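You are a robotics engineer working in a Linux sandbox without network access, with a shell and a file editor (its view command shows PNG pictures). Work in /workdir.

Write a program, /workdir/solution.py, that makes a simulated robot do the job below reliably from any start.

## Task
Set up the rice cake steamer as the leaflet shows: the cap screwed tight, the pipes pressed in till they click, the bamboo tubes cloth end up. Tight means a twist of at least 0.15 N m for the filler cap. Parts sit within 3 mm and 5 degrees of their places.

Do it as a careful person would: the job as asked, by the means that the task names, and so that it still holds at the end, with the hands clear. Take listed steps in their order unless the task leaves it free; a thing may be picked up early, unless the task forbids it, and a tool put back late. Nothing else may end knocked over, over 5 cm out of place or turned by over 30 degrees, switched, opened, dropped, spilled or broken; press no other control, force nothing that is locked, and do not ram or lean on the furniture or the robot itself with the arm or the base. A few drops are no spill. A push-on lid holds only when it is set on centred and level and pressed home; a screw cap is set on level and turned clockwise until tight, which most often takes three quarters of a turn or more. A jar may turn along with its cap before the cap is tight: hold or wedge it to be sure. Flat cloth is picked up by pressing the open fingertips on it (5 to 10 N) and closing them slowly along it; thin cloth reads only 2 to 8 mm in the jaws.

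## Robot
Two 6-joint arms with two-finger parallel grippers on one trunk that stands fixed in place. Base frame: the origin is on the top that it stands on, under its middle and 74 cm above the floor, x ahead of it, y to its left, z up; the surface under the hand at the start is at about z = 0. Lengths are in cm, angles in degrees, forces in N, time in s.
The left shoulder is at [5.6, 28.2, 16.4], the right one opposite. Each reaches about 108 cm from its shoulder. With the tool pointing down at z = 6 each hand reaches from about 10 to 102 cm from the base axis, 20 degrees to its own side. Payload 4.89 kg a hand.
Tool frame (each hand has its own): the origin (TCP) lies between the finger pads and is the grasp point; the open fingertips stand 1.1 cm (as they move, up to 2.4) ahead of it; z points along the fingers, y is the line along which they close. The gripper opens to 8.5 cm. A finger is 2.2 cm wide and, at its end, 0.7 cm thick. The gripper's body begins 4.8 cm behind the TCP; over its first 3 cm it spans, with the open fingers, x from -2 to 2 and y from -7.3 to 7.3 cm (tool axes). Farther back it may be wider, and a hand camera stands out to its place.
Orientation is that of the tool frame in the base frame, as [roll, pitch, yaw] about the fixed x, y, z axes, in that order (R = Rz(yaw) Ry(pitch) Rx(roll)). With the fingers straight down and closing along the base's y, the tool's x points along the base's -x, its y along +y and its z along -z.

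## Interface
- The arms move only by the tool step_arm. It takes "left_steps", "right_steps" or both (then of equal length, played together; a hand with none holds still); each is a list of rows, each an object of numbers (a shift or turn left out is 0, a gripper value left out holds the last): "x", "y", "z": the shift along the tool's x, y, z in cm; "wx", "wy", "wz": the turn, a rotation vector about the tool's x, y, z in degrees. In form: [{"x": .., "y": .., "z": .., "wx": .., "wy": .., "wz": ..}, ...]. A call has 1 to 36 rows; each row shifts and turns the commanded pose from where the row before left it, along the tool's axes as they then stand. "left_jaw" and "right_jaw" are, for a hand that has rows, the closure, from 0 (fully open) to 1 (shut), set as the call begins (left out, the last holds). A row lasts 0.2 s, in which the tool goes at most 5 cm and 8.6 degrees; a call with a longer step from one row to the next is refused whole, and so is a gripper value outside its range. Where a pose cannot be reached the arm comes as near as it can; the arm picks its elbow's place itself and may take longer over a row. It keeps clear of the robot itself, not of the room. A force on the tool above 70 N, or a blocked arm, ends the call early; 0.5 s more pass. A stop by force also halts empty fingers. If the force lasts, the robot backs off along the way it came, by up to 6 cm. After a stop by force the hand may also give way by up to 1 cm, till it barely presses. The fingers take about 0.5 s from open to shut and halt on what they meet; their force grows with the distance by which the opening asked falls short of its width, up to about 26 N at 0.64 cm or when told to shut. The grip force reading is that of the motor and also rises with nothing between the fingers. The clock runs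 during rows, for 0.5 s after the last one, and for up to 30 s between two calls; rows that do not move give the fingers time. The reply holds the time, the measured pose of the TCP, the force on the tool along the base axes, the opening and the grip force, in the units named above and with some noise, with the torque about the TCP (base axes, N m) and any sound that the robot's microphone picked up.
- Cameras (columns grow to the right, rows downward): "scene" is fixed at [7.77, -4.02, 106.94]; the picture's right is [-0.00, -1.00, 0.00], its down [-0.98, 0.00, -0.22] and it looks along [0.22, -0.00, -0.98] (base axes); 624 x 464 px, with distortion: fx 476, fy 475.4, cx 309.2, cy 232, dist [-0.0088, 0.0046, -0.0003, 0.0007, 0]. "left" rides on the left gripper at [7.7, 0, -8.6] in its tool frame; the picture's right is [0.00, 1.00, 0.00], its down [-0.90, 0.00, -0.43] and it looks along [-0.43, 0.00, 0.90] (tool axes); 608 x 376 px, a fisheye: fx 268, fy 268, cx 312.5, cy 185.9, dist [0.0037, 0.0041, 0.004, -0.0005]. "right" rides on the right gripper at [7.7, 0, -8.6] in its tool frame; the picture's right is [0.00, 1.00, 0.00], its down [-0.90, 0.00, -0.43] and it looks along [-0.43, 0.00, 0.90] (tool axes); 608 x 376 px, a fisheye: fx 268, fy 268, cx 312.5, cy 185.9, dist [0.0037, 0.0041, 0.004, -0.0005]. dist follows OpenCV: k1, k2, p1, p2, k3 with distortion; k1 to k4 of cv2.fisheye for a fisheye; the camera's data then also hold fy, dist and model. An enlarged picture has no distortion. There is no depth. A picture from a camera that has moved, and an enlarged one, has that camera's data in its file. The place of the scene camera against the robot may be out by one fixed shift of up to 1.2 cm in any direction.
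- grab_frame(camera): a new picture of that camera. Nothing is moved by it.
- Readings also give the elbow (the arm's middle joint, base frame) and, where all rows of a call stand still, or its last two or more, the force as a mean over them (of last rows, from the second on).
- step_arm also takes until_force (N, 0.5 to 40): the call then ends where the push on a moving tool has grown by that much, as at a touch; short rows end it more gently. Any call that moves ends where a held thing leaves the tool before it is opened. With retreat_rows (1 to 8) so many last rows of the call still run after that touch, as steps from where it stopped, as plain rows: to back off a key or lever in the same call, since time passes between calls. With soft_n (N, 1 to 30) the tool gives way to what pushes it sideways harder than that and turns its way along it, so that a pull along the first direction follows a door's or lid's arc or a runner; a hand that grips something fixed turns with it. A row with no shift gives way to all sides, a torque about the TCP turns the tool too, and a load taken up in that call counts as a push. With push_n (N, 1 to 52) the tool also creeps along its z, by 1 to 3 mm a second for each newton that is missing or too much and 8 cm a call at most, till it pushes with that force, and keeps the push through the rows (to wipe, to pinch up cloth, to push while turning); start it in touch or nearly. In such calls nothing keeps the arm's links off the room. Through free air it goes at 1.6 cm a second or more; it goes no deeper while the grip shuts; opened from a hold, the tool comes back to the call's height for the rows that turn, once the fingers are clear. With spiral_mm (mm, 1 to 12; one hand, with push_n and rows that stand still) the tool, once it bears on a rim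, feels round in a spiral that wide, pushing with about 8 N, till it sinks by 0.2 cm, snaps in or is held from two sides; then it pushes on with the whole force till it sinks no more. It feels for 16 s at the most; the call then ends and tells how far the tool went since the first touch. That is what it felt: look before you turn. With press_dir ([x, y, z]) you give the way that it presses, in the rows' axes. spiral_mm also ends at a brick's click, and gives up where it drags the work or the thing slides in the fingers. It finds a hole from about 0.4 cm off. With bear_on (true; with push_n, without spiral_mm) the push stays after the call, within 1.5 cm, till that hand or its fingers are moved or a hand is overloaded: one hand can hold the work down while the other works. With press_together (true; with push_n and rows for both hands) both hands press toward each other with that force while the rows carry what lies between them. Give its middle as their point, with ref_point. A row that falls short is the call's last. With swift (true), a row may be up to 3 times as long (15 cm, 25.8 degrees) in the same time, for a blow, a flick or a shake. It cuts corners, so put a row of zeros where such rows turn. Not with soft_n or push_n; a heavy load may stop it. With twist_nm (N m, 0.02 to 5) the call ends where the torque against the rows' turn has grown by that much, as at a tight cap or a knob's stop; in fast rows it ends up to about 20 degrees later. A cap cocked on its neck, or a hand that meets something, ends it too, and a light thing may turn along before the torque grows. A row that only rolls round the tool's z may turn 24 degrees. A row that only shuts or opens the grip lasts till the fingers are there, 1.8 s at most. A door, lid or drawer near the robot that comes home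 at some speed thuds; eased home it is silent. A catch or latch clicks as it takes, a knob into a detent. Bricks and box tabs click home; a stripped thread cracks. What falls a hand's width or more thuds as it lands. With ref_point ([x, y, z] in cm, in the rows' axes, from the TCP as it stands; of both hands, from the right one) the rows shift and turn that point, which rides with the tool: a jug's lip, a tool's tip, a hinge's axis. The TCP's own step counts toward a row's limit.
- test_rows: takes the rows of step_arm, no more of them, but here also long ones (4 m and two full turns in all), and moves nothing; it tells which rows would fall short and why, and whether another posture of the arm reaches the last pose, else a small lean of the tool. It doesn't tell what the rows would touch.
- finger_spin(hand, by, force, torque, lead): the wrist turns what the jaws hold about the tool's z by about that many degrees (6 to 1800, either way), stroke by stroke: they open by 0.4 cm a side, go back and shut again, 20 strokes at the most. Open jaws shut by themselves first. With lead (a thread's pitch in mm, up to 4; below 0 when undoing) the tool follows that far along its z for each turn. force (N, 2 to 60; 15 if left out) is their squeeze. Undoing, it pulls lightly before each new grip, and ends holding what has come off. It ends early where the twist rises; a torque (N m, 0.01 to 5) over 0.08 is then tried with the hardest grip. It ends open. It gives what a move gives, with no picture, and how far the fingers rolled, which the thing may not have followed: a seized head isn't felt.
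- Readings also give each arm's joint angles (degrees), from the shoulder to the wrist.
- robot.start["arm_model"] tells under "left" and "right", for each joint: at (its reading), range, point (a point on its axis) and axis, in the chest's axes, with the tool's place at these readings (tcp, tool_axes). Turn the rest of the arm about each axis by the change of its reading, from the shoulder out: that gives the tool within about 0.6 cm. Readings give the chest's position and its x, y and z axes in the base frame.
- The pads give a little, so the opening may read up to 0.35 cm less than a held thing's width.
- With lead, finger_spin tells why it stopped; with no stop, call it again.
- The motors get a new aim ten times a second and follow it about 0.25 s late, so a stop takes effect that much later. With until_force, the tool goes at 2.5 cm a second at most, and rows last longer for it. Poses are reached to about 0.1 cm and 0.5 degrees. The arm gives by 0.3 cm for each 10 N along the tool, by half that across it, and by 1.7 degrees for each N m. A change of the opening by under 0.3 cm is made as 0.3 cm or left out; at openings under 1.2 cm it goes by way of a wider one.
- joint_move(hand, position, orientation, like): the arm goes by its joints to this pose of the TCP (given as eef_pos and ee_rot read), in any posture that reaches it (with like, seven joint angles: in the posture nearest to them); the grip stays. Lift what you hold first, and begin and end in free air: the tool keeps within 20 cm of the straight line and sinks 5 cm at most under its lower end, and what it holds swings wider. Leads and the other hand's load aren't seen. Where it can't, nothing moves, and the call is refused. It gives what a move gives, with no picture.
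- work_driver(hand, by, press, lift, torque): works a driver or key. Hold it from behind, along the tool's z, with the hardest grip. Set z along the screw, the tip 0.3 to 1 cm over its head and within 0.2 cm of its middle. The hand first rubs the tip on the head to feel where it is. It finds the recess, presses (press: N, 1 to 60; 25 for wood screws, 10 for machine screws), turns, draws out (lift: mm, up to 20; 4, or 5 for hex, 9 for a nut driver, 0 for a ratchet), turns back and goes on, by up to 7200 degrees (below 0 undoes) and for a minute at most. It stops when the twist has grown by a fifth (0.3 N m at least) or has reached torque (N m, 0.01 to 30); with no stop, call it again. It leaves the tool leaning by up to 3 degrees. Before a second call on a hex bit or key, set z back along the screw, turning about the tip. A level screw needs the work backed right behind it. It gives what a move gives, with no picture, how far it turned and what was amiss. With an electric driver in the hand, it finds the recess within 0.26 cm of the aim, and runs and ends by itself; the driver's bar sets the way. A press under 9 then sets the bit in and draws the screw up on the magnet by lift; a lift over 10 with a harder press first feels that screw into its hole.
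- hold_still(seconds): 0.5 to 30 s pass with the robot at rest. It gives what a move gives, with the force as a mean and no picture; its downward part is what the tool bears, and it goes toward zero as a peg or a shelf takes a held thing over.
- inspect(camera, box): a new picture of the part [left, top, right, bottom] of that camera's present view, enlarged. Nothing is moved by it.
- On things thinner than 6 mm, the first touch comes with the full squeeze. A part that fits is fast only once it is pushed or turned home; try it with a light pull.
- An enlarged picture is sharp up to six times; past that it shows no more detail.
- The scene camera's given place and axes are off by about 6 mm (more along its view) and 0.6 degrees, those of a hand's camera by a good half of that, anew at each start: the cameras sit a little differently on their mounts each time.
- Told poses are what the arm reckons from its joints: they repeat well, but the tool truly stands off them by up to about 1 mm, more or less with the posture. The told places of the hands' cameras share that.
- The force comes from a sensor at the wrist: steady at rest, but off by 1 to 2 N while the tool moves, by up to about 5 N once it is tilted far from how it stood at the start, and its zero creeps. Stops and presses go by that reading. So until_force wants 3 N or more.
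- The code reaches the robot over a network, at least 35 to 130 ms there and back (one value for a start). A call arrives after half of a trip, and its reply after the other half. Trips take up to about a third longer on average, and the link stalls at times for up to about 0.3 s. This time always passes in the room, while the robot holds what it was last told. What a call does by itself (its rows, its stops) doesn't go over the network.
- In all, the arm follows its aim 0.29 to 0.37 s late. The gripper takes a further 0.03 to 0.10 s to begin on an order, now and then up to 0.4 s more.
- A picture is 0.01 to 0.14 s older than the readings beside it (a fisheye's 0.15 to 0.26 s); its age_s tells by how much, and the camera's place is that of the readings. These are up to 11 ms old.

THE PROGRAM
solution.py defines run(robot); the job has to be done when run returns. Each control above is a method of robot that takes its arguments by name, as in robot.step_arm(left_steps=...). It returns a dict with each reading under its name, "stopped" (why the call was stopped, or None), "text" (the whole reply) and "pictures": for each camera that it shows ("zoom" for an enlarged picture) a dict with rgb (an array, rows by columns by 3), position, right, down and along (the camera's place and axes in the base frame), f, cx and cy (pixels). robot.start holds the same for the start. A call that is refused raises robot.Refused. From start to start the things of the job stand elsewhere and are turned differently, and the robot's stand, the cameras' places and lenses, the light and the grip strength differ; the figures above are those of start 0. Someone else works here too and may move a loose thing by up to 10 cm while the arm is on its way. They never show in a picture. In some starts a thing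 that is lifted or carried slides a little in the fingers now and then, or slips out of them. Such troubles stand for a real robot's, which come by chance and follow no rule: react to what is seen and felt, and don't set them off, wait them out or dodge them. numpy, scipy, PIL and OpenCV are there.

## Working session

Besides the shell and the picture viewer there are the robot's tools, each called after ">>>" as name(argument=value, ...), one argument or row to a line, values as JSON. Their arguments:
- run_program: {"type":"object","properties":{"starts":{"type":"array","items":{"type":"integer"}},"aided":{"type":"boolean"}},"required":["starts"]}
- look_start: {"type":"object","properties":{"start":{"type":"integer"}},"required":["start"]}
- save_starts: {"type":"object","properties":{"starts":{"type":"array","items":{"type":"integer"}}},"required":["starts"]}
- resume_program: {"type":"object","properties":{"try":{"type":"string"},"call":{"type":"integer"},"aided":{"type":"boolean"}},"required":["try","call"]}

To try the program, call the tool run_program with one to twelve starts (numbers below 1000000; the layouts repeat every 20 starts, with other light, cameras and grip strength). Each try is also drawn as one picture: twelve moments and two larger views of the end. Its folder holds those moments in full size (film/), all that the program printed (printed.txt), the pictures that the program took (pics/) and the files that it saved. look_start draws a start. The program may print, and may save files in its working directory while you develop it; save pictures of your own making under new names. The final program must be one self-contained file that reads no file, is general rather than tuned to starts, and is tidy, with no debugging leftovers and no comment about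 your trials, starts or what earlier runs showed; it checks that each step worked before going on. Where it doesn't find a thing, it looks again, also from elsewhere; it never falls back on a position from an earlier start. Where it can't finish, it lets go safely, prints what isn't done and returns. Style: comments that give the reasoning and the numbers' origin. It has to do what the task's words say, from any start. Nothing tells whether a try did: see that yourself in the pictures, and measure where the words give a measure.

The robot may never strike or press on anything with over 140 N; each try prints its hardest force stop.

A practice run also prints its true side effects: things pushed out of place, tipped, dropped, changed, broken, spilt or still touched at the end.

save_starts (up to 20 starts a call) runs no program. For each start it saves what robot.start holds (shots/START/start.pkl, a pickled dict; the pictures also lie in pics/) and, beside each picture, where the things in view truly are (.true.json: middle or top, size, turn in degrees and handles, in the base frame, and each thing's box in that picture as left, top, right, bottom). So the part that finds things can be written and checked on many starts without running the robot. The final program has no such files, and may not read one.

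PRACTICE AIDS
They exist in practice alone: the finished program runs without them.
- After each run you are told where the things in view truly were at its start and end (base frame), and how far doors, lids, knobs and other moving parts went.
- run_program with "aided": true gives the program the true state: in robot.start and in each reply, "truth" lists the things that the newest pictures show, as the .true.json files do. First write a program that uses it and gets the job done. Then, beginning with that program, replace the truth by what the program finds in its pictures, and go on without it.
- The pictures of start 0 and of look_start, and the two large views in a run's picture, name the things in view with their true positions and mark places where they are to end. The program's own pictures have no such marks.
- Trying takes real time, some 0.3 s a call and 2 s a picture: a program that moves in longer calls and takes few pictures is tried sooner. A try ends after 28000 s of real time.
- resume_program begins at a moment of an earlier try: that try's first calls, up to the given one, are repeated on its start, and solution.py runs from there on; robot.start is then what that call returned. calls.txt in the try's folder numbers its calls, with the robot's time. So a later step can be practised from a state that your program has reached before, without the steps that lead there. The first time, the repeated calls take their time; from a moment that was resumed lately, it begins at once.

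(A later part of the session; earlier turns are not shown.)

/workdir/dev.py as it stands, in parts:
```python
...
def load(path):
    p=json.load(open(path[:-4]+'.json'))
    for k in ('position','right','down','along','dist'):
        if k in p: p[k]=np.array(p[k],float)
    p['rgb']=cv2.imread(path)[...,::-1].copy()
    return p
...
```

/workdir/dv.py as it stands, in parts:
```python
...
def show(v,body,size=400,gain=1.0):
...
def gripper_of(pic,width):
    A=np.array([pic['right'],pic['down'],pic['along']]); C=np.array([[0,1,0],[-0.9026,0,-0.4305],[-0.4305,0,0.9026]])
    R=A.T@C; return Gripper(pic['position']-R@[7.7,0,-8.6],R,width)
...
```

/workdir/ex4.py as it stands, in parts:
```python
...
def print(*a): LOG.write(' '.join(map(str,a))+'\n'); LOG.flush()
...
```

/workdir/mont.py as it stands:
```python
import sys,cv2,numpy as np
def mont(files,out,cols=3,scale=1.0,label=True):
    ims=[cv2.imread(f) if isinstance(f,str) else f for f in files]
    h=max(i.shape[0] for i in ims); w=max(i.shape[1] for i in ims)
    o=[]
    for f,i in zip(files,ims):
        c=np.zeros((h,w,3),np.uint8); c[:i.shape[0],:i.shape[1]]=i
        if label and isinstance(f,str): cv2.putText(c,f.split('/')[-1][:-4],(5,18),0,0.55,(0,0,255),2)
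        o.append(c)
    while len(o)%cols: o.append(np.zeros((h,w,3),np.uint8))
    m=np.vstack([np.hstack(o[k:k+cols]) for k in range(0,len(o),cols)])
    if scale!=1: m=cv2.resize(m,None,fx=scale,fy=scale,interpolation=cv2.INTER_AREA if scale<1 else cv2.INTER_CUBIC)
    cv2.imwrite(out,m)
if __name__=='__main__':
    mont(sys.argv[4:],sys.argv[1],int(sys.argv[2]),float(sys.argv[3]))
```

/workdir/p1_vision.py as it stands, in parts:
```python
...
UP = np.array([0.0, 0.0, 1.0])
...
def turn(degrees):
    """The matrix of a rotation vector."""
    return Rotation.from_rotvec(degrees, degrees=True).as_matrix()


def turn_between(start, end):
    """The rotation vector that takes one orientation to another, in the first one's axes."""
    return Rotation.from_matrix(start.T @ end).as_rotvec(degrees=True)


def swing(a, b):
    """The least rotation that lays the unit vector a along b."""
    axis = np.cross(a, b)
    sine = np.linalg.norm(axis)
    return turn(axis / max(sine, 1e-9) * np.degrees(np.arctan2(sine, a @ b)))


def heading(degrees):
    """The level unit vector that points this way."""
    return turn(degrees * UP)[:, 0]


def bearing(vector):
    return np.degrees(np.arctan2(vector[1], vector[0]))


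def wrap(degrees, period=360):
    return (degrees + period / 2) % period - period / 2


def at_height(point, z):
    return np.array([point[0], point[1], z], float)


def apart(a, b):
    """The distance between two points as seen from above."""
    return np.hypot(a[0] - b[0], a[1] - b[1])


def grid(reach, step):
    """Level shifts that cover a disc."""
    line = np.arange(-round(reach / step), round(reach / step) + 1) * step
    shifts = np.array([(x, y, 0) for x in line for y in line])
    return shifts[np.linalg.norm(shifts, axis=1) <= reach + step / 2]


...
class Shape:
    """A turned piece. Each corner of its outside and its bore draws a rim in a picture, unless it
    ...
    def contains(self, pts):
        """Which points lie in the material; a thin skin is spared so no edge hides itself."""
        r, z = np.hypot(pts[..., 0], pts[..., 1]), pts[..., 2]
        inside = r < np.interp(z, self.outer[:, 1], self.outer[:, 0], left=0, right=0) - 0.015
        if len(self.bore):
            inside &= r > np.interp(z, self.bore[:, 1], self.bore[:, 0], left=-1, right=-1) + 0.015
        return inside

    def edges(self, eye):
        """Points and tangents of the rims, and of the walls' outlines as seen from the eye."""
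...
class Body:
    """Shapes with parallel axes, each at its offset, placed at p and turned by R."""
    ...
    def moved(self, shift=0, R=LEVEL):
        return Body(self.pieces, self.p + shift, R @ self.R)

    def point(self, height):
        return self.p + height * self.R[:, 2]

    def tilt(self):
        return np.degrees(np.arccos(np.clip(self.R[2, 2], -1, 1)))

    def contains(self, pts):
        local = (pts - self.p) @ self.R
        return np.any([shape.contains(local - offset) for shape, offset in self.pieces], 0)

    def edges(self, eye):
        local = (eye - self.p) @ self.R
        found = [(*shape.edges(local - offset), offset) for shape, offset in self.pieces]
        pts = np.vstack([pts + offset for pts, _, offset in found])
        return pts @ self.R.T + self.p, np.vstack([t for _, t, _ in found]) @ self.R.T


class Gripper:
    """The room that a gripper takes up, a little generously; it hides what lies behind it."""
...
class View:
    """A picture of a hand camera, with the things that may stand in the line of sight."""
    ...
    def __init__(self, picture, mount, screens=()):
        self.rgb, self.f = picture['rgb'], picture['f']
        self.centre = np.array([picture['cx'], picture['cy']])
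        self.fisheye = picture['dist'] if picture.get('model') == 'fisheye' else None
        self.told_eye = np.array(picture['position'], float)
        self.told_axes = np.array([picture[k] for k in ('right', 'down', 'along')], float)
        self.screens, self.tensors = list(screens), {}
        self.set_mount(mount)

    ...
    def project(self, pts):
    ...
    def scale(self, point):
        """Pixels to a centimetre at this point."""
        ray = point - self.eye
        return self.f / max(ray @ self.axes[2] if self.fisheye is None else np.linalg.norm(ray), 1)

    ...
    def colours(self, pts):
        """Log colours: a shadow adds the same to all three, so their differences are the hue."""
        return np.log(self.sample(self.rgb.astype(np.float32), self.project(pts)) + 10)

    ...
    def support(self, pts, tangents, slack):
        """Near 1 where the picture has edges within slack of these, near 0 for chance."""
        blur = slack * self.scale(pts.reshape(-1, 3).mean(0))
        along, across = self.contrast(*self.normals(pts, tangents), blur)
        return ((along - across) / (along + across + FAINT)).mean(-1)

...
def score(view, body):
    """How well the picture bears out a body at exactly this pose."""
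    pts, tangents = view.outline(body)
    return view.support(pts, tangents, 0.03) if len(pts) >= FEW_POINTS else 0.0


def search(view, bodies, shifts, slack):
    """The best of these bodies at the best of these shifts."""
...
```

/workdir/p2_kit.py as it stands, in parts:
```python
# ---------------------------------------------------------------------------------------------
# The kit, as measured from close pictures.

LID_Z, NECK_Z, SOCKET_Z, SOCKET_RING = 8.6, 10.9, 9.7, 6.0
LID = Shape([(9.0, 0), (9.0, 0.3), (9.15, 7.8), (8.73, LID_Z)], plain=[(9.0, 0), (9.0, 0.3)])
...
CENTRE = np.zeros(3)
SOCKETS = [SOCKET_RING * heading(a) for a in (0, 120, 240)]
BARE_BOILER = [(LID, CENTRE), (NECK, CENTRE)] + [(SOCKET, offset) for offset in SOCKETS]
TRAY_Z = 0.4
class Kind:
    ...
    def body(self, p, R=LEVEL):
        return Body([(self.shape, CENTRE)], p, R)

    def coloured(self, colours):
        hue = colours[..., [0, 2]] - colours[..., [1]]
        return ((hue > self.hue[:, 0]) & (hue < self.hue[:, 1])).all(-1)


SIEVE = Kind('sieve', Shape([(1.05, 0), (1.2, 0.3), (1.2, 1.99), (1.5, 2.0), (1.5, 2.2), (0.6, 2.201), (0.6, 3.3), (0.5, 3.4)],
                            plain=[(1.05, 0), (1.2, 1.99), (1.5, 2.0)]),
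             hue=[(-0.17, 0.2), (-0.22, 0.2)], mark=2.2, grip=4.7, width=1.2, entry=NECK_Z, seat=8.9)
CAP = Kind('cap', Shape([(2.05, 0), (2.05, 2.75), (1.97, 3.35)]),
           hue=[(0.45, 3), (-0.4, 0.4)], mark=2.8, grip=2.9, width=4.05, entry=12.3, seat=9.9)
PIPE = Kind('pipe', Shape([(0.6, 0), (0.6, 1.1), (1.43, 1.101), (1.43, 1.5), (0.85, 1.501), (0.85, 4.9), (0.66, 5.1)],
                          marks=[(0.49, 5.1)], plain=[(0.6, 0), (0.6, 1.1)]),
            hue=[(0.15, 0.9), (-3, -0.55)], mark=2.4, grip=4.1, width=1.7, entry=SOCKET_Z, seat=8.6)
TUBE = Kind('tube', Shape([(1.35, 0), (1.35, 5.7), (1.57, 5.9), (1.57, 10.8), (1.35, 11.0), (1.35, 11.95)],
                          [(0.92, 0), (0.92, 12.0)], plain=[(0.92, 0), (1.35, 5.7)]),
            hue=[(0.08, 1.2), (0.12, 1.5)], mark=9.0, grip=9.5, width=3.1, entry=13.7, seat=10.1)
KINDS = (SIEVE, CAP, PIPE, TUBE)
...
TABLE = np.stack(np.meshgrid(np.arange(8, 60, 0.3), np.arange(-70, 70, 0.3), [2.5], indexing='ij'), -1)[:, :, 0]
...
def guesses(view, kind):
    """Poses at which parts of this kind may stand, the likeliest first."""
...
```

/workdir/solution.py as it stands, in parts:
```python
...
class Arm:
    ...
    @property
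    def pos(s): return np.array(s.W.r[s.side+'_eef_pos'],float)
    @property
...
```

```bash
cd /workdir; cat >> p2_kit.py <<'EOF'


def surface(view, kind, body):
    """The share of the part's coloured stretch that shows its colour."""
    heights = kind.mark + np.linspace(-0.5, 0.5, 5)
    return kind.coloured(view.colours(np.array([body.point(h) for h in heights]))).mean()


def pin_down(view, guess, reach):
    """A standing part near the guess, fitted in a close picture."""
    rough = search(view, [guess], grid(reach, 0.12), 0.1)
    return fit([view], rough, (0.3, 0.3, 0.08, 0.5, 0.5, 0))[0]


def pin_down_boiler(views, guess, reach, turns):
    """The boiler near the guess, shifted by up to reach and turned by one of the turns."""
    rough = search(views[0], [guess.moved(R=turn(a * UP)) for a in turns], grid(reach, 0.15), 0.1)
    return fit(views, rough, (0.3, 0.3, 0.1, 0.2, 0.2, 1.5), pivot=LID_Z)[0]
EOF
cat > p3_robot.py <<'EOF'


# ---------------------------------------------------------------------------------------------
# The arms

class Trouble(Exception):
    """A try went wrong; a fresh look and another try may mend it."""


DOWN = np.diag([-1.0, 1.0, -1.0])       # fingers down, closing along y, camera toward the robot
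FINGERTIPS = 2.4                        # how far they reach past the TCP at the most
STILL = [{}] * 2                        # the arm trails its aim, and a picture is 0.26 s old


def down(yaw):
    return turn(yaw * UP) @ DOWN


class Arm:
    """One arm with its camera and what it holds."""

    def __init__(self, robot, side, lookouts):
        self.robot, self.side, self.lookouts = robot, side, np.array(lookouts, float)
        self.mount = np.zeros(6)
        self.kind = self.grasp = None           # the held part's kind, and its pose in the tool
        self.sounds = ''
        self.read(robot.start)
        self.lens = robot.start['pictures'][side]
        self.lens_tool = self.p, self.R

    def read(self, reply):
        side = self.side
        self.p = np.array(reply[side + '_eef_pos'], float)
        self.R = Rotation.from_euler('xyz', reply[side + '_ee_rot'], degrees=True).as_matrix()
        self.width, self.twist = reply[side + '_width'], reply[side + '_moment'][2]
        self.stopped = reply['stopped']
        self.sounds += str(reply.get('heard') or '')

    def step(self, rows, opening=None, **options):
        """Plays rows, 36 to a call, and notices when the held part is gone."""
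        if opening is not None:
            options[self.side + '_jaw'] = float(np.clip(1 - opening / 8.5, 0, 1))
        for first in range(0, len(rows), 36):
            self.read(self.robot.step_arm(**{self.side + '_steps': rows[first:first + 36]}, **options))
            if self.stopped:
                break
        if self.kind and self.width < self.kind.width - 0.6:
            name, self.kind = self.kind.name, None
            raise Trouble(f'the {name} slipped out of the fingers')

    def rows_through(self, poses, pace):
        """Rows along straight lines. The angles are blended, not the shortest turn taken, so that
        the wrist never passes through its back, where its joint ends."""
        rows, p, R = [], self.p, self.R
        for goal, facing in poses:
            ends = [Rotation.from_matrix(m @ DOWN).as_euler('xyz', degrees=True) for m in (R, facing)]
            count = int(max(np.linalg.norm(goal - p) / pace, np.abs(ends[1] - ends[0]).sum() / 8)) + 1
            shift = (goal - p) / count
            for angles in np.linspace(*ends, count + 1)[1:]:
                after = Rotation.from_euler('xyz', angles, degrees=True).as_matrix() @ DOWN
                values = [*R.T @ shift, *turn_between(R, after)]
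                rows.append({k: float(v) for k, v in zip(('x', 'y', 'z', 'wx', 'wy', 'wz'), values)})
                R = after
            p = goal
        return rows

    def go(self, *poses, opening=None, pace=3.0):
        """Moves through free air, and makes sure that it arrived."""
        goal, facing = poses[-1]
        for _ in range(2):
            self.step(self.rows_through(poses, pace) + STILL, opening)
            if np.linalg.norm(self.p - goal) < 0.5 and np.linalg.norm(turn_between(self.R, facing)) < 3:
                return
            if self.stopped:
                self.step(STILL)
                break
            poses = poses[-1:]
        raise Trouble(f'the {self.side} hand fell short of {np.round(goal)}')

    def go_exactly(self, p, R):
        """Poses are reached to about 0.1 cm; what is left over is read and made up for."""
        for _ in range(4):
            self.go((p, R), pace=1.0)
            if apart(self.p, p) < 0.04:
                return

    def feel(self, p, R, force):
        """Moves to a pose unless it meets something; tells whether it did."""
        self.step(self.rows_through([(p, R)], 0.45), until_force=force)
        met = bool(self.stopped)
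        self.step(STILL)
        return met

    def press(self, force, rows=({},) * 4, **options):
        """Pushes straight down while the rows run."""
        self.step(list(rows), push_n=force, press_dir=[float(v) for v in self.R.T @ -UP], **options)

    def travel(self, p, R, height, opening=None):
        """Up to a safe height, across, and down."""
        height = max(height, p[2])
        rise = (at_height(self.p, max(height, self.p[2])), self.R)
        self.go(rise, (at_height(p, height), R), (p, R), opening=opening)

    def jaws(self, opening):
        self.step([{}] * 4, opening)

    def take(self, kind, part):
        self.kind = kind
        self.grasp = kind.body((part.p - self.p) @ self.R, self.R.T @ part.R)

    def let_go(self):
        self.kind = None
        self.jaws(self.width + 1.4)

    def held(self):
        return self.kind.body(self.p + self.R @ self.grasp.p, self.R @ self.grasp.R)

    def pose_for(self, foot, yaw):
        """The tool pose that has the held part upright with its foot at this point."""
        R = down(yaw)
        R = swing(R @ self.grasp.R[:, 2], UP) @ R
        return foot - R @ self.grasp.p, R

    def view_of(self, picture):
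        return View(picture, self.mount, [Gripper(self.p, self.R, self.width)])

    def frame(self):
        return self.view_of(self.robot.grab_frame(camera=self.side)['pictures'][self.side])

    def zoom(self, *bodies, margin):
        """An enlarged picture of the place of these bodies, with a margin in cm."""
        p, R = self.lens_tool
        carried = self.R @ R.T
        lens = {**self.lens, 'position': self.p + carried @ (self.lens['position'] - p),
                **{k: carried @ self.lens[k] for k in ('right', 'down', 'along')}}
        view = View(lens, self.mount)
        pts = np.vstack([body.edges(view.eye)[0] for body in bodies])
        uv, pad = view.project(pts), margin * view.scale(pts.mean(0))
        size = np.array(view.rgb.shape[1::-1])
        low = np.clip(uv.min(0) - pad, 0, size - 60)
        high = np.clip(uv.max(0) + pad, low + 60, size)
        reply = self.robot.inspect(camera=self.side, box=[int(v) for v in (*low, *high)])
        return self.view_of(reply['pictures']['zoom'])


# ---------------------------------------------------------------------------------------------
# The job

SURE = 0.36         # true fits score 0.45 to 0.7, the best chance ones 0.3
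TRIES = 6


class Job:
    def __init__(self, robot):
        # The lookouts lie high over the half of the table that each arm serves.
        self.left = Arm(robot, 'left', [(33, 22, 36), (35, 38, 31), (30, 6, 34), (42, 22, 38), (24, 25, 31)])
        self.right = Arm(robot, 'right', [(33, -35, 36), (35, -20, 33), (30, -48, 33), (42, -35, 38), (24, -35, 33)])
        self.boiler = None
        self.fitted = []            # the pieces that have been put on the boiler
        self.loose = []             # parts last seen standing about

    def other(self, arm):
        return self.right if arm is self.left else self.left

    def safe_height(self, arm):
        """A TCP height at which fingers and load clear the kit by 2 cm."""
        top = max([TRAY_Z + TUBE.shape.height] + [o[2] + s.height for s, o in self.fitted])
        return top + 2 + (max(np.linalg.norm(arm.grasp.p), FINGERTIPS) if arm.kind else FINGERTIPS)

    def visit(self, arm, p, R, opening=None):
        arm.travel(np.array(p, float), R, self.safe_height(arm), opening)

    def park(self, arm):
        self.visit(arm, arm.lookouts[0], DOWN, None if arm.kind else 8.5)

    # -- the boiler

    def note_boiler(self, found):
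        """It stands on the table, so only its place and its turn are kept."""
        self.boiler = Body(BARE_BOILER + self.fitted, at_height(found.p, 0), turn(bearing(found.R[:, 0]) * UP))

    def place(self, offset, z, boiler=None):
        boiler = boiler or self.boiler
        return boiler.p + boiler.R @ at_height(offset, z)

    def over_boiler(self, arm, yaw=0, height=21, aside=0):
        """Puts the camera over the boiler's middle, with the fingers out of its way."""
        R = down(yaw)
        self.visit(arm, at_height(self.boiler.p + R @ [-4, aside, 0], max(LID_Z + height, self.safe_height(arm))), R)

    def find_boiler(self, arm):
        """Seeks the lid's rim all over the table, then tries each turn of the three sockets."""
        rim = Shape([LID.rims[-1]])
        places = TABLE[::2, ::2].reshape(-1, 3) * [1, 1, 0]
        for lookout in np.roll(arm.lookouts, -2, 0) if arm is self.left else np.roll(arm.lookouts, -1, 0):
            self.visit(arm, lookout, DOWN)
            view = arm.frame()
            pts, tangents = rim.edges(view.eye)
            best = places[view.support(pts[::2] + places[:, None], tangents[::2], 0.3).argmax()]
            earlier = 0 if self.boiler is None else bearing(self.boiler.R[:, 0])
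            self.boiler = Body(BARE_BOILER + self.fitted, best, turn(earlier * UP))
            self.over_boiler(arm)
            view = arm.zoom(self.boiler, margin=2)
            view.screens += [arm.held()] if arm.kind else []
            lid = search(view, [Body([(rim, CENTRE)], at_height(best, z)) for z in np.linspace(-1.2, 1.2, 7)], grid(2.1, 0.15), 0.1)
            found = pin_down_boiler([view], self.boiler.moved(lid.p - best), 0.3, np.arange(-60, 60, 2))
            if found.score > SURE:
                return self.note_boiler(found)
        raise Trouble('the boiler is not to be seen')

    def calibrate(self, arm):
        """The camera sits up to 1 cm off its told place, more than the joints forgive. Seen with
        the wrist turned three ways, the boiler only stays put for the right mount."""
        self.find_boiler(arm)
        views, seeds = [], []
        for yaw, height, aside in ((0, 18, 0), (-75, 13, 3), (75, 13, -3)):
            self.over_boiler(arm, yaw, height, aside)
            view = arm.zoom(self.boiler, margin=1.5)
            rough = search(view, [self.boiler.moved(z * UP) for z in np.linspace(-1.2, 1.2, 7)], grid(2.1, 0.15), 0.1)
            views.append(view)
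            seeds.append(fit([view], rough, (0.5, 0.5, 0.5, 0.5, 0.5, 2), pivot=LID_Z)[0])
        found, mount = fit(views, self.boiler, (1, 1, 0, 0, 0, 5), seeds=seeds,
                           mount_play=(0.3, 0.3, 0.5, 0.4, 0.4, 0.4))
        if min(score(view, found) for view in views) < SURE + 0.08:
            raise Trouble('the pictures of the boiler disagree')
        arm.mount = mount
        self.note_boiler(found)

    def look_at_boiler(self, arm, *close):
        """The boiler as this camera sees it from where it is; close views are used as well."""
        view = arm.zoom(self.boiler, margin=0.8)
        view.screens += [arm.held()] if arm.kind else []
        found = pin_down_boiler([view, *close], self.boiler, 0.75, (0, -2, 2, -4, 4))
        if score(view, found) < SURE:
            self.find_boiler(arm)
            raise Trouble('the boiler was not where it had been')
        self.note_boiler(found)
        return found

    # -- picking up

    def find(self, arm, kind):
        """A loose part of this kind. A guess only counts once a close picture bears it out."""
        for lookout in arm.lookouts:
            self.visit(arm, lookout, DOWN, 8.5)
            view = arm.frame()
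            seen = {k: [g for g in guesses(view, k) if apart(g.p, self.boiler.p) > 10] for k in KINDS}
            self.loose = [g for k in KINDS for g in seen[k] if g.score > SURE]
            for guess in seen[kind][:5]:
                close = arm.zoom(guess, margin=2.5)
                part = pin_down(close, guess, 1.5)
                if part.score > SURE and surface(close, kind, part) > 0.3:
                    return part
        raise Trouble(f'no loose {kind.name} is to be seen')

    def room(self, p, R, opening, part):
        """By how much the hand at this pose clears the other things; 1.5 cm is plenty."""
        handles = Body([(Shape([(12.1, 7.3)]), CENTRE)], self.boiler.p)     # on any side
        things = [self.boiler, handles] + [b for b in self.loose if apart(b.p, part.p) > 2]
        pts = np.vstack([thing.edges(p)[0] for thing in things])
        pts = pts[np.hypot(*(pts - part.p)[:, :2].T) > 2.2]
        for margin in (1.5, 1.0, 0.5, 0.1):
            near = pts + margin * np.array([heading(a) for a in range(0, 360, 45)])[:, None]
            camera = (np.abs((near - p) @ R - [7.7, 0, -14]) < [4, 4, 8.5]).all(-1)
            if not (Gripper(p, R, opening).contains(near) | camera).any():
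                return margin
        return 0

    def check_again(self, arm, kind, part):
        found = pin_down(arm.zoom(part, margin=1.2), part, 0.8)
        if found.score < SURE - 0.06:
            raise Trouble(f'the {kind.name} is no longer where it was')
        return found

    def pick(self, arm, kind, part):
        """Takes a part from above. It is looked at from over it and again between the open
        fingers, as it may be moved at any time till they shut."""
        opening = 2 * kind.shape.radius + 1.8
        R = max((down(yaw) for yaw in (0, 20, -20, 40, -40, 60, -60, 80, -80)),
                key=lambda R: self.room(part.point(kind.grip), R, opening, part))
        self.visit(arm, part.point(kind.shape.height + FINGERTIPS + 2), R, opening)
        part = self.check_again(arm, kind, part)
        arm.go((at_height(part.point(kind.grip), arm.p[2]), R))
        if arm.feel(part.point(kind.grip), R, 8):
            raise Trouble(f'something was in the way of the fingers at the {kind.name}')
        part = self.check_again(arm, kind, part)
        if np.linalg.norm(arm.p - part.point(kind.grip)) > 0.1:
            arm.go((part.point(kind.grip), R), pace=1.0)
        arm.jaws(0)
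        if abs(arm.width - kind.width) > 0.35:
            raise Trouble(f'the jaws read {arm.width} cm, which is not the {kind.name}')
        arm.take(kind, part)
        arm.grasp.p[1] = 0                      # the jaws centre it
        self.origin = part
        arm.go((arm.p + 2.5 * UP, arm.R), pace=0.8)     # gently out of its collar or off its peg

    # -- putting on

    def look_at_held(self, arm, margin):
        """Finds how the part lies in the fingers now. Between flat pads it can only slide in
        their plane and turn about the line along which they close."""
        kind, part = arm.kind, arm.held()
        view = arm.zoom(part, part.moved(-1.5 * UP), margin=margin)
        pinch = min(kind.grip, kind.shape.height - 0.5)
        slides = np.array([(x, 0, z) for x in np.arange(-0.6, 0.61, 0.1) for z in np.arange(-1, 3.5, 0.1)])
        for turns, shifts in (((0,), grid(0.1, 0.1)), (np.arange(-20, 21, 2.5), slides)):
            tipped = [part.moved(R=turn(a * arm.R[:, 1])) for a in turns]
            tipped = [b.moved(part.point(pinch) - b.point(pinch)) for b in tipped]
            rough = search(view, tipped, shifts @ arm.R.T, 0.07)
            found = fit([view], rough, (0.08, 0.08, 0.2, 0.5, 1.5, 0), arm.R, pinch)[0]
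            if found.score > 0.5:
                break
        if found.score < SURE - 0.06:
            raise Trouble(f'the {kind.name} cannot be made out in the fingers')
        arm.take(kind, found)
        view.screens.append(found)
        return view

    def compare(self, arm, offset):
        """How far the held part's foot is from its seat. Both come from the same camera at the
        same moment, so what errors the camera and the arm have left drop out."""
        boiler = self.look_at_boiler(arm, self.look_at_held(arm, 0.8))
        return arm.held().p - self.place(offset, arm.kind.seat, boiler)

    def line_up(self, arm, offset, yaw):
        """Brings the held part upright to just over its joint."""
        kind = arm.kind
        self.visit(arm, *arm.pose_for(self.place(offset, kind.entry + 4), yaw))
        self.look_at_held(arm, 0.8)
        seat = self.place(offset, kind.seat)
        for _ in range(4):
            arm.go(arm.pose_for(seat + (kind.entry - kind.seat + 1.6) * UP, yaw), pace=1.5)
            miss = self.compare(arm, offset)
            seat = arm.held().p - miss
            if apart(miss, CENTRE) < 0.3 and arm.held().tilt() < 2:
                arm.go_exactly(*arm.pose_for(seat + (kind.entry - kind.seat + 0.4) * UP, yaw))
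                return seat
        raise Trouble(f'the {kind.name} would not line up')

    def lower(self, arm, offset, seat, within):
        """Lowers the part till its foot is within so much of the seat. If a rim holds it up,
        the hand feels round for the way in."""
        arm.feel(arm.p + (seat[2] - 0.2 - arm.held().p[2]) * UP, arm.R, 4)
        arm.press(5)
        if arm.held().p[2] - seat[2] > within and self.compare(arm, offset)[2] > within:
            arm.press(8, spiral_mm=2.5)
        miss = self.compare(arm, offset)
        if miss[2] > within or apart(miss, CENTRE) > 0.35 or arm.held().tilt() > 5:
            raise Trouble(f'the {arm.kind.name} did not go in')

    def click_home(self, arm):
        """Push fits take up to 30 N. Without a click, a light pull tells whether it holds."""
        for force in (22, 34):
            if 'snap' not in arm.sounds:
                arm.press(force, [{}] * 6)
        if 'snap' not in arm.sounds and not arm.feel(arm.p + 0.8 * UP, arm.R, 4):
            raise Trouble('the pipe did not click home')

    def screw_tight(self, arm, offset):
        """Turns the cap in strokes till the twist rises, then by small steps to twice the twist
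        asked for. Pressing with 12 N keeps the boiler from turning along up to 0.45 N m; a much
        harder push would drive the cap up between the pads."""
        for _ in range(9):
            start = bearing(arm.R[:, 1])
            arm.press(10, [{'wz': 8.0}] * 29, twist_nm=0.1)
            if arm.stopped:
                twists = []
                while len(twists) < 14 and sum(t > 0.28 for t in twists) < 2 and wrap(start - bearing(arm.R[:, 1]) - 150) < 100:
                    arm.press(12, [{'wz': 1.5}] * 2 + [{}] * 3)
                    twists.append(arm.twist)
                if sum(t > 0.21 for t in twists) >= 2:
                    return
            arm.let_go()
            arm.go((arm.p + 0.3 * UP, arm.R))
            arm.go((at_height(arm.p, 13.5), down(CAP_YAW)))
            boiler = self.look_at_boiler(arm)
            cap = CAP.body(self.place(offset, CAP.seat + 0.3, boiler))
            arm.go_exactly(cap.point(CAP.grip), down(CAP_YAW))
            arm.jaws(0)
            arm.take(CAP, cap)
        raise Trouble('the cap does not come tight')

    def examine(self, arm, kind, offset):
        """The part at this joint as it sits there, and how far it is from its seat."""
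        expected = kind.body(self.place(offset, kind.seat))
        view = arm.zoom(expected, margin=1.5)
        rough = search(view, [expected], np.arange(-0.3, 2.2, 0.1)[:, None] * UP, 0.08)
        part = fit([view], rough, (0.1, 0.1, 0.3, 2, 2, 0))[0]
        view.screens.append(part)
        return part, part.p - self.place(offset, kind.seat, self.look_at_boiler(arm, view))

    def put_on(self, arm, kind, offset):
        # The fingers close along the ring of sockets, where they meet neither cap nor neighbours.
        yaw = CAP_YAW if kind is CAP else wrap(bearing(self.boiler.R @ offset), 180) * bool(offset.any())
        arm.sounds = ''
        seat = self.line_up(arm, offset, yaw)
        self.lower(arm, offset, seat, {CAP: 1.0, PIPE: 0.6}.get(kind, 0.22))
        if kind is CAP:
            self.screw_tight(arm, offset)
        if kind is PIPE:
            self.click_home(arm)
        arm.let_go()
        arm.go((at_height(arm.p, kind.seat + kind.shape.height + FINGERTIPS + 2), arm.R), pace=1.5)

    def install(self, arm, kind, offset):
        if not arm.kind:
            self.pick(arm, kind, self.find(arm, kind))
        self.put_on(arm, kind, offset)
        piece = (kind.shape, at_height(offset, kind.seat))
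        arm.go((arm.p, down(wrap(bearing(arm.R[:, 1]) - 90) * (kind is not CAP))), opening=7)
        part, miss = self.examine(arm, kind, offset)
        if part.score < SURE - 0.06 or np.linalg.norm(miss) > 0.3 or part.tilt() > 4.5:
            raise Trouble(f'the {kind.name} does not sit right')
        self.fitted.append(piece)
        self.note_boiler(self.boiler)

    def attempt(self, action, arm, *details):
        """Tries a step till it works; between tries the hand backs straight up."""
        for tries_left in reversed(range(TRIES)):
            try:
                return action(arm, *details)
            except Trouble as trouble:
                if not tries_left:
                    raise
                print(f'{trouble}; trying again')
                if not arm.kind:
                    arm.jaws(max(arm.width, 4.5))
                arm.step(arm.rows_through([(at_height(arm.p, max(arm.p[2], self.safe_height(arm))), arm.R)], 1.5))

    def set_up(self):
        for arm in (self.right, self.left):
            arm.travel(arm.lookouts[0], DOWN, 38)       # the hands start close over the leaflet
        self.attempt(self.calibrate, self.right)
        self.park(self.right)
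        self.attempt(self.calibrate, self.left)
        for kind, offset in [(SIEVE, CENTRE), (CAP, CENTRE)] + [(PIPE, s) for s in SOCKETS]:
            self.attempt(self.install, self.left, kind, offset)
        self.park(self.left)
        for offset in sorted(SOCKETS, key=lambda s: -(self.boiler.R @ s)[1]):
            self.attempt(self.install, self.right, TUBE, offset)
        self.park(self.right)


CAP_YAW = 80


def run(robot):
    job = Job(robot)
    try:
        job.set_up()
        print('done')
    except Trouble as trouble:
        print('gave up:', trouble)
EOF
cat > devtail.py <<'EOF'


# ---- development only
import functools, traceback, json
np.set_printoptions(precision=2, suppress=True, linewidth=250)
_LOG = open('log.txt', 'w'); _T = {'truth': [], 'n': 0, 't': 0}
_NM = {'sieve': 'filler sieve', 'cap': 'filler cap', 'pipe': 'steam pipe', 'tube': 'bamboo tube'}
def _log(*a): _LOG.write(f"[{_T['n']}] " + ' '.join(map(str, a)) + '\n'); _LOG.flush()
def _tr(body):
    if not _T['truth']: return ''
    if len(body.pieces) > 1:
        t = [t for t in _T['truth'] if t['name'] == 'tin boiler']
        return f"err {body.p - at_height(t[0]['centre'], 0)} yawerr {wrap(bearing(body.R[:, 0]) - t[0]['yaw'] - 90, 120):.1f} tyaw {t[0]['yaw']}" if t else 'no truth'
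    k = [k for k in KINDS if k.shape is body.pieces[0][0]][0]; c = body.point(k.shape.height / 2)
    t = sorted([t for t in _T['truth'] if t['name'] == _NM[k.name]], key=lambda t: np.linalg.norm(c - t['centre']))
    return f"{k.name} err {c - t[0]['centre']} ttilt {t[0]['tilt']} tfoot {t[0]['foot_top_z'][0]} tyaw {t[0]['yaw']}" if t else k.name + ' no truth'
def _b(b): return f"p {b.p} tilt {b.tilt():.1f} sc {b.score:.2f} {_tr(b)}"
class _Robot:
    def __init__(s, r): s.r = r; s.start = r.start; s.Refused = r.Refused; _T['truth'] = r.start.get('truth')
    def __getattr__(s, name):
        f = getattr(s.r, name)
        def g(**k):
            out = f(**k); _T['n'] += 1
            if out.get('truth'): _T['truth'] = out['truth']
            if name == 'step_arm':
                side = 'left' if 'left_steps' in k else 'right'
                extra = [l[:150] for l in out['text'].split('\n') if not l.startswith(('left', 'right', 'chest', 't:', 'The picture', 'truth'))]
                o = {a: b for a, b in k.items() if 'steps' not in a and a != 'press_dir'}
                _log('   step', side[0], len(k[side + '_steps']), o, out[side + '_eef_pos'], out[side + '_ee_rot'], 'F', out[side + '_ft_force'], 'Mz', out[side + '_moment'][2], 'w', out[side + '_width'], out[side + '_grasp_force'], extra or '')
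            return out
        return g
def _wrapm(cls, name, fmt):
    f = getattr(cls, name) if cls else globals()[name]
    @functools.wraps(f)
    def g(*a, **k):
        try: out = f(*a, **k)
        except Trouble as t: _log('TROUBLE in', name, t); raise
        _log(name, fmt(out, *a)); return out
    if cls: setattr(cls, name, g)
    else: globals()[name] = g
_fit = fit
def fit(views, body, *a, **k):
    out = _fit(views, body, *a, **k); _T['last'] = out[0]; _log('  fit', len(views), f'from sc {body.score:.2f}', _b(out[0])); return out
_wrapm(None, 'surface', lambda o, *a: o)
_wrapm(Job, 'calibrate', lambda o, j, arm: arm.mount)
_wrapm(Job, 'find', lambda o, *a: _b(o))
_wrapm(Job, 'pick', lambda o, j, arm, *a: f'{arm.kind.name} grasp {arm.grasp.p} {arm.grasp.R[:, 2]}')
_wrapm(Job, 'look_at_held', lambda o, j, arm, *a: f'{arm.kind.name} grasp {arm.grasp.p} axis {np.degrees(arm.grasp.R[:2, 2])} sc {_T["last"].score:.2f}')
_wrapm(Job, 'compare', lambda o, j, arm, *a: f'{arm.kind.name} {o}')
_wrapm(Job, 'examine', lambda o, j, arm, k, *a: f'{k.name} miss {o[1]} {_b(o[0])}')
_wrapm(Job, 'install', lambda o, j, arm, k, *a: k.name + ' OK')
_run = run
def run(robot):
    try: _run(_Robot(robot))
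    except Exception: _log(traceback.format_exc()); raise
EOF
cat > mk.sh <<'EOF'
#!/bin/bash
cd /workdir; cat p1_vision.py p2_kit.py p3_robot.py devtail.py "$@" > solution.py; python3 -c "import ast;ast.parse(open('solution.py').read())" && python3 -m pyflakes solution.py 2>/dev/null | head
EOF
chmod +x mk.sh; ./mk.sh
```

```text
(no output)
```

>>> run_program(
  starts=[0,22],
  aided=true,
)

```text
start 0: the program ran to its end; ended at 197 s after 128 calls; force stops 0; side effects: bumbong sieve is still touched; picture: runs/013_start0/film.png
truly, at the start (base frame, cm): tin boiler middle [28.2, -9.5, 5.5], turned -90.0 degrees; bamboo tube middle [34.0, -29.0, 6.4], turned -90.0 degrees; bamboo tube middle [34.0, -37.5, 6.4], turned -90.0 degrees; bamboo tube middle [34.0, -46.0, 6.4], turned -90.0 degrees; filler sieve middle [27.0, 20.8, 2.1], turned -100.0 degrees; steam pipe middle [40.1, 32.2, 3.1], turned -100.0 degrees; steam pipe middle [38.7, 23.8, 3.1], turned -100.0 degrees; steam pipe middle [37.2, 15.4, 3.1], turned -100.0 degrees; filler cap middle [28.7, 30.6, 2.1], turned -100.0 degrees; steamer leaflet middle [60.6, -8.4, 13.3], turned -90.0 degrees; beige parts tray middle [34.7, 24.5, 0.8], turned -100.0 degrees; yellow t-shirt middle [46.0, 53.3, 2.6], its own corners (two of the hem, then the upper outer ends) [[42.5, 55.0, 0.2], [41.1, 53.1, 0.2], [45.9, 44.7, 0.1], [37.3, 63.0, 0.1]], the middle of its top edge [47.0, 58.7, 0.2], 24% lying open; beige peg tray middle [34.0, -37.5, 1.1], turned -90.0 degrees
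truly, at the end (base frame, cm): tin boiler middle [27.7, -9.6, 5.5], turned -96.0 degrees; bamboo tube middle [34.0, -29.0, 6.4], turned -90.0 degrees; bamboo tube middle [34.0, -37.5, 6.4], turned -90.0 degrees; bamboo tube middle [34.0, -46.0, 6.4], turned -90.0 degrees; filler sieve middle [27.7, -9.6, 10.6], turned -99.0 degrees; steam pipe middle [40.1, 32.2, 3.1], turned -100.0 degrees; steam pipe middle [38.7, 23.8, 3.1], turned -100.0 degrees; steam pipe middle [37.2, 15.4, 3.1], turned -100.0 degrees; filler cap middle [28.7, 30.6, 2.1], turned -100.0 degrees; beige peg tray middle [34.0, -37.5, 1.1], turned -90.0 degrees; steamer leaflet middle [60.6, -8.4, 13.3], turned -90.0 degrees; beige parts tray middle [34.7, 24.5, 0.8], turned -100.0 degrees
the sieve cannot be made out in the fingers; trying again
the sieve did not go in; trying again
the sieve did not go in; trying again
the sieve did not go in; trying again
the sieve cannot be made out in the fingers; trying again
gave up: the sieve did not go in

start 22: the program ran to its end; ended at 187 s after 117 calls; force stops 0; side effects: bumbong sieve is still touched; picture: runs/013_start22/film.png
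truly, at the start (base frame, cm): tin boiler middle [36.2, 1.9, 5.5], turned -93.0 degrees; bamboo tube middle [35.2, -20.3, 6.4], turned -84.0 degrees; bamboo tube middle [36.1, -28.7, 6.4], turned -84.0 degrees; bamboo tube middle [37.1, -37.2, 6.4], turned -84.0 degrees; filler sieve middle [32.2, 30.4, 2.1], turned -100.0 degrees; steam pipe middle [45.4, 41.8, 3.1], turned -100.0 degrees; steam pipe middle [43.9, 33.5, 3.1], turned -100.0 degrees; steam pipe middle [42.5, 25.1, 3.1], turned -100.0 degrees; filler cap middle [33.9, 40.3, 2.1], turned -100.0 degrees; beige parts tray middle [40.0, 34.2, 0.8], turned -100.0 degrees; steamer leaflet middle [65.6, 1.6, 13.3], turned -90.0 degrees; yellow t-shirt middle [51.0, 63.3, 2.6], its own corners (two of the hem, then the upper outer ends) [[47.5, 65.0, 0.2], [46.1, 63.1, 0.2], [50.9, 54.6, 0.1], [42.3, 73.0, 0.1]], the middle of its top edge [52.0, 68.6, 0.2], 24% lying open; beige peg tray middle [36.1, -28.7, 1.1], turned -84.0 degrees
truly, at the end (base frame, cm): tin boiler middle [36.0, 2.0, 5.5], turned -99.0 degrees; bamboo tube middle [35.2, -20.3, 6.4], turned -84.0 degrees; bamboo tube middle [36.1, -28.7, 6.4], turned -84.0 degrees; bamboo tube middle [37.1, -37.2, 6.4], turned -84.0 degrees; filler sieve middle [36.0, 2.0, 10.6], turned -99.0 degrees; steam pipe middle [45.4, 41.8, 3.1], turned -100.0 degrees; steam pipe middle [43.9, 33.5, 3.1], turned -100.0 degrees; steam pipe middle [42.5, 25.1, 3.1], turned -100.0 degrees; filler cap middle [33.9, 40.3, 2.1], turned -100.0 degrees; steamer leaflet middle [65.6, 1.6, 13.3], turned -90.0 degrees; beige peg tray middle [36.1, -28.7, 1.1], turned -84.0 degrees; beige parts tray middle [40.0, 34.2, 0.8], turned -100.0 degrees
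the sieve cannot be made out in the fingers; trying again
the sieve did not go in; trying again
the sieve did not go in; trying again
the sieve cannot be made out in the fingers; trying again
the sieve cannot be made out in the fingers; trying again
gave up: the sieve cannot be made out in the fingers
```

```bash
cd /workdir; sed -n 1,75p runs/013_start0/log.txt | cut -c1-220
```

```text
[1]    step r 17 {} [32.94, -34.98, 35.93] [180.0, 0.1, -179.9] F [-0.2, 0.0, 0.2] Mz 0.01 w 8.51 0.0 
[2]    step l 13 {} [33.0, 22.03, 36.02] [179.9, 0.0, -180.0] F [-0.3, 0.1, 0.4] Mz 0.02 w 8.51 0.1 
[3]    step r 10 {} [35.07, -19.95, 33.02] [180.0, 0.1, -179.9] F [-0.1, -0.4, 0.1] Mz 0.0 w 8.51 0.0 
[5]    step r 8 {} [31.78, -10.07, 29.63] [179.9, -0.2, 179.7] F [-0.4, -0.9, 0.8] Mz 0.01 w 8.51 0.0 
[6]   fit 1 from sc 0.65 p [28.15 -9.78  0.08] tilt 0.1 sc 0.69 err [-0.05 -0.28  0.08] yawerr 0.1 tyaw -90.0
[7]    step r 6 {} [32.17, -9.76, 26.56] [180.0, 0.2, -179.9] F [0.4, -0.5, 0.4] Mz 0.03 w 8.51 0.0 
[8]   fit 1 from sc 0.66 p [28.19 -9.76  0.12] tilt 0.3 sc 0.67 err [-0.01 -0.26  0.12] yawerr 0.1 tyaw -90.0
[9]    step r 14 {} [32.14, -12.81, 21.61] [180.0, -0.1, 105.1] F [0.0, 0.1, 0.1] Mz 0.01 w 8.51 0.0 
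[10]   fit 1 from sc 0.59 p [27.9  -9.62  0.12] tilt 0.3 sc 0.64 err [-0.3  -0.12  0.12] yawerr 0.2 tyaw -90.0
[11]    step r 23 {} [32.07, -6.76, 21.61] [-179.8, -0.3, -105.2] F [-1.0, -0.6, 0.0] Mz 0.0 w 8.51 0.1 
[12]   fit 1 from sc 0.60 p [28.4  -9.59  0.13] tilt 0.2 sc 0.69 err [ 0.2  -0.09  0.13] yawerr 0.1 tyaw -90.0
[12]   fit 3 from sc 0.00 p [28.12 -9.5   0.  ] tilt 0.0 sc 0.66 err [-0.08  0.    0.  ] yawerr -0.3 tyaw -90.0
[12] calibrate [ 0.32  0.01  0.12 -0.19  0.22 -0.33]
[13]    step r 18 {'right_jaw': 0.0} [33.02, -35.03, 35.89] [-180.0, -0.3, -179.8] F [-0.5, -0.6, -0.1] Mz 0.0 w 8.51 0.1 
[14]    step l 10 {} [30.0, 6.02, 34.05] [179.9, 0.1, -180.0] F [0.5, 0.4, 0.3] Mz 0.0 w 8.51 0.0 
[16]    step l 10 {} [32.39, -9.47, 29.59] [-179.8, 0.1, -180.0] F [0.1, 0.9, 0.2] Mz 0.01 w 8.51 0.0 
[17]   fit 1 from sc 0.64 p [28.27 -9.57 -0.01] tilt 0.2 sc 0.66 err [ 0.07 -0.07 -0.01] yawerr -0.3 tyaw -90.0
[18]    step l 5 {} [32.3, -9.54, 26.63] [-179.9, -0.1, 180.0] F [0.0, 0.6, 0.3] Mz 0.0 w 8.51 0.0 
[19]   fit 1 from sc 0.61 p [28.29 -9.59  0.03] tilt 0.6 sc 0.65 err [ 0.09 -0.09  0.03] yawerr -0.4 tyaw -90.0
[20]    step l 14 {} [32.2, -12.6, 21.63] [-179.8, -0.2, 105.1] F [-0.4, 0.5, 0.6] Mz 0.0 w 8.51 0.1 
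[21]   fit 1 from sc 0.57 p [28.05 -9.5   0.07] tilt 0.4 sc 0.63 err [-0.15 -0.    0.07] yawerr -0.3 tyaw -90.0
[22]    step l 23 {} [32.21, -6.5, 21.59] [-179.7, 0.0, -105.3] F [-0.1, 0.0, 0.0] Mz 0.03 w 8.51 0.2 
[23]   fit 1 from sc 0.58 p [28.45 -9.39 -0.02] tilt 0.7 sc 0.65 err [ 0.25  0.11 -0.02] yawerr -0.4 tyaw -90.0
[23]   fit 3 from sc 0.00 p [28.2  -9.37  0.  ] tilt 0.0 sc 0.63 err [-0.    0.13  0.  ] yawerr -0.7 tyaw -90.0
[23] calibrate [ 0.05  0.02  0.   -0.1  -0.18 -0.45]
[24]    step l 18 {'left_jaw': 0.0} [32.94, 21.96, 35.99] [-180.0, -0.2, -179.9] F [-0.2, 0.1, 0.3] Mz -0.01 w 8.51 0.0 
[26]   fit 1 from sc 0.72 p [27.04 20.89  0.5 ] tilt 0.6 sc 0.81 sieve err [0.02 0.1  0.1 ] ttilt 0 tfoot 0.4 tyaw -100.0
[26] surface 1.0
[26] find p [27.04 20.89  0.5 ] tilt 0.6 sc 0.81 sieve err [0.02 0.1  0.1 ] ttilt 0 tfoot 0.4 tyaw -100.0
[27]    step l 13 {'left_jaw': 0.43529411764705883} [26.98, 20.88, 8.34] [179.9, 0.1, -179.8] F [-0.3, 0.1, 0.5] Mz -0.01 w 4.85 0.0 
[28]   fit 1 from sc 0.37 p [26.96 20.77  0.54] tilt 0.5 sc 0.59 sieve err [-0.05 -0.02  0.14] ttilt 0 tfoot 0.4 tyaw -100.0
[29]    step l 3 {} [26.91, 20.81, 8.34] [179.9, 0.0, -179.8] F [-0.1, 0.4, 0.4] Mz 0.0 w 4.85 0.0 
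[30]    step l 7 {'until_force': 8} [26.91, 20.8, 5.25] [179.9, 0.0, 179.7] F [0.0, 0.3, 0.5] Mz 0.01 w 4.85 0.0 
[31]    step l 2 {} [26.9, 20.8, 5.23] [179.9, 0.1, 179.7] F [0.1, 0.3, 0.5] Mz 0.02 w 4.85 0.0 
[32]   fit 1 from sc 0.37 p [26.9  20.79  0.6 ] tilt 0.4 sc 0.57 sieve err [-0.11 -0.01  0.2 ] ttilt 0 tfoot 0.4 tyaw -100.0
[33]    step l 4 {'left_jaw': 1.0} [26.9, 20.81, 5.24] [-179.8, 0.1, 179.6] F [-0.3, 0.6, 0.8] Mz 0.02 w 1.16 25.7 
[34]    step l 6 {} [26.85, 20.83, 7.74] [-179.8, 0.1, 179.6] F [-0.2, 0.4, -0.4] Mz 0.0 w 1.16 25.9 
[34] pick sieve grasp [0.01 0.   4.64] [ 0. -0. -1.]
[35]    step l 18 {} [28.39, -9.31, 19.53] [-179.7, -0.6, -179.8] F [-0.1, 1.0, 0.1] Mz 0.01 w 1.16 25.4 
[36]   fit 1 from sc 0.29 p [28.33 -9.38 14.74] tilt 1.8 sc 0.51 sieve err [-0.01  0.02  0.04] ttilt 1 tfoot 14.6 tyaw -99.0
[36] look_at_held sieve grasp [ 0.01 -0.04  4.79] axis [-1.16 -0.44] sc 0.51
[37]    step l 4 {} [28.15, -9.24, 17.26] [-179.6, 1.3, 179.7] F [0.0, 0.1, 0.3] Mz 0.01 w 1.16 25.6 
[38]   fit 1 from sc 0.29 p [28.25 -9.26 12.54] tilt 0.4 sc 0.44 sieve err [-0.06  0.03  0.14] ttilt 1 tfoot 12.4 tyaw -100.0
[38]   fit 1 from sc 0.32 p [28.22 -9.26 12.6 ] tilt 0.7 sc 0.46 sieve err [-0.1   0.03  0.2 ] ttilt 1 tfoot 12.4 tyaw -100.0
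[38] look_at_held sieve grasp [0.03 0.01 4.66] axis [-0.67 -0.64] sc 0.46
[39]   fit 2 from sc 0.50 p [28.2  -9.41  0.01] tilt 0.1 sc 0.56 err [-0.    0.09  0.01] yawerr -0.9 tyaw -90.0
[39] compare sieve [0.03 0.16 3.69]
[40]    step l 4 {} [28.16, -9.4, 15.97] [-179.6, 0.8, -179.8] F [-0.3, 0.5, 0.0] Mz 0.0 w 1.16 25.7 
[41]    step l 6 {'until_force': 4} [28.11, -9.4, 15.41] [-179.7, 0.7, -179.8] F [-1.2, 0.4, 0.0] Mz 0.01 w 1.16 25.8 ["stopped in row 4 (left hand): the force on the tool changed by as much as was asked; the commanded p
[42]    step l 2 {} [28.11, -9.4, 15.44] [-179.7, 0.7, -179.8] F [-1.2, 1.0, 0.4] Mz 0.01 w 1.16 26.1 
[43]    step l 4 {'push_n': 5} [28.11, -9.4, 15.44] [-179.6, 0.8, -179.8] F [-1.7, 1.3, 4.6] Mz 0.02 w 1.16 26.2 
[44]   fit 1 from sc 0.30 p [28.16 -9.45 10.72] tilt 0.3 sc 0.48 sieve err [-0.04  0.04  0.12] ttilt 1 tfoot 10.6 tyaw -99.0
[44]   fit 1 from sc 0.33 p [27.79 -9.4   7.58] tilt 15.5 sc 0.25 sieve err [ 0.05  0.09 -3.08] ttilt 1 tfoot 10.6 tyaw -99.0
[44] TROUBLE in look_at_held the sieve cannot be made out in the fingers
[44] TROUBLE in compare the sieve cannot be made out in the fingers
[44] TROUBLE in install the sieve cannot be made out in the fingers
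[45]    step l 3 {} [28.15, -9.4, 18.82] [-179.7, 0.8, -179.8] F [0.0, 0.9, -0.8] Mz -0.03 w 1.16 25.8 
[46]    step l 5 {} [28.19, -9.41, 19.57] [-179.1, 0.8, -179.8] F [0.1, 0.4, -0.3] Mz 0.01 w 1.16 25.9 
[47]   fit 1 from sc 0.32 p [28.25 -9.5  14.77] tilt 0.5 sc 0.50 sieve err [-0.04  0.01  0.07] ttilt 1 tfoot 14.7 tyaw -99.0
[47] look_at_held sieve grasp [ 0.01 -0.02  4.8 ] axis [-1.25 -0.61] sc 0.50
[48]    step l 4 {} [28.07, -9.32, 17.29] [-179.2, 1.1, 179.9] F [0.2, 0.5, 0.4] Mz 0.02 w 1.16 25.3 
[49]   fit 1 from sc 0.27 p [28.12 -9.38 12.62] tilt 0.5 sc 0.46 sieve err [-0.09  0.02  0.22] ttilt 1 tfoot 12.4 tyaw -100.0
[49]   fit 1 from sc 0.34 p [26.57 -9.38 13.34] tilt 20.9 sc 0.33 sieve err [-1.02  0.02  0.83] ttilt 1 tfoot 12.4 tyaw -100.0
[49] look_at_held sieve grasp [ 1.57 -0.    3.92] axis [-21.49  -0.86] sc 0.33
[50]   fit 2 from sc 0.48 p [28.19 -9.4   0.03] tilt 0.1 sc 0.55 err [-0.01  0.1   0.03] yawerr -0.7 tyaw -90.0
[50] compare sieve [-1.6   0.03  4.42]
[51]    step l 5 {} [28.18, -9.31, 16.77] [-179.3, 22.1, -179.7] F [1.4, -0.3, 1.0] Mz 0.03 w 1.16 25.8 
[52]   fit 1 from sc 0.20 p [28.45 -9.47 12.51] tilt 1.9 sc 0.24 sieve err [-1.01 -0.07  0.31] ttilt 22 tfoot 11.6 tyaw -99.0
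[52]   fit 1 from sc 0.40 p [30.08 -9.4  12.27] tilt 20.6 sc 0.53 sieve err [ 0.08 -0.01 -0.04] ttilt 22 tfoot 11.6 tyaw -99.0
[52] look_at_held sieve grasp [-0.07 -0.04  4.89] axis [-1.45 -0.73] sc 0.53
[53]   fit 2 from sc 0.46 p [28.21 -9.41 -0.01] tilt 0.2 sc 0.67 err [ 0.01  0.09 -0.01] yawerr -0.6 tyaw -90.0
[53] compare sieve [1.86 0.03 3.38]
[54]    step l 5 {} [28.06, -9.33, 17.37] [-179.3, 1.5, 179.8] F [0.2, 0.6, 0.0] Mz 0.01 w 1.16 25.7 
[55]   fit 1 from sc 0.30 p [28.15 -9.4  12.64] tilt 0.5 sc 0.44 sieve err [-0.07  0.    0.14] ttilt 1 tfoot 12.5 tyaw -100.0
[55]   fit 1 from sc 0.31 p [28.08 -9.39 12.78] tilt 1.2 sc 0.45 sieve err [-0.16  0.01  0.28] ttilt 1 tfoot 12.5 tyaw -100.0
```

```bash
cd /workdir; cat > dl.py <<'EOF'
for f in ('p1_vision.py','p2_kit.py','dv.py'): exec(open(f).read())
import re
def mounts(run):
    L=[np.array(re.search(r'\[([^\]]*)\]\s*$',l).group(1).split(),float) for l in open(f'runs/{run}/log.txt') if re.match(r'\[\d+\] calibrate',l)]
    return dict(right=L[0],left=L[1])
def view(run,n,width,side='left'):
    pic=load(glob.glob(f'runs/{run}/pics/{n:03d}_*.png')[0]); return View(pic,mounts(run)[side],[gripper_of(pic,width)])
EOF
cat > t.py <<'EOF'
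exec(open('dl.py').read())
ims=[]
for n,w,p in ((28,4.85,[27,20.8,.4]),(32,4.85,[27,20.8,.4]),(36,1.16,[28.34,-9.4,14.7]),(38,1.16,[28.3,-9.28,12.45]),(44,1.16,[28.2,-9.45,10.6]),(47,1.16,[28.29,-9.5,14.7])):
    v=view('013_start0',n,w); b=SIEVE.body(p); b=fit([v],b,(.1,.1,.01,0,0,0))[0]; ims.append(show(v,b,480,1.3))
mont(ims,'view/a.png',3)
EOF
python3 t.py
```

```text
Traceback (most recent call last):
  File "/workdir/t.py", line 4, in <module>
    v=view('013_start0',n,w); b=SIEVE.body(p); b=fit([v],b,(.1,.1,.01,0,0,0))[0]; ims.append(show(v,b,480,1.3))
  File "<string>", line 7, in view
IndexError: list index out of range
```

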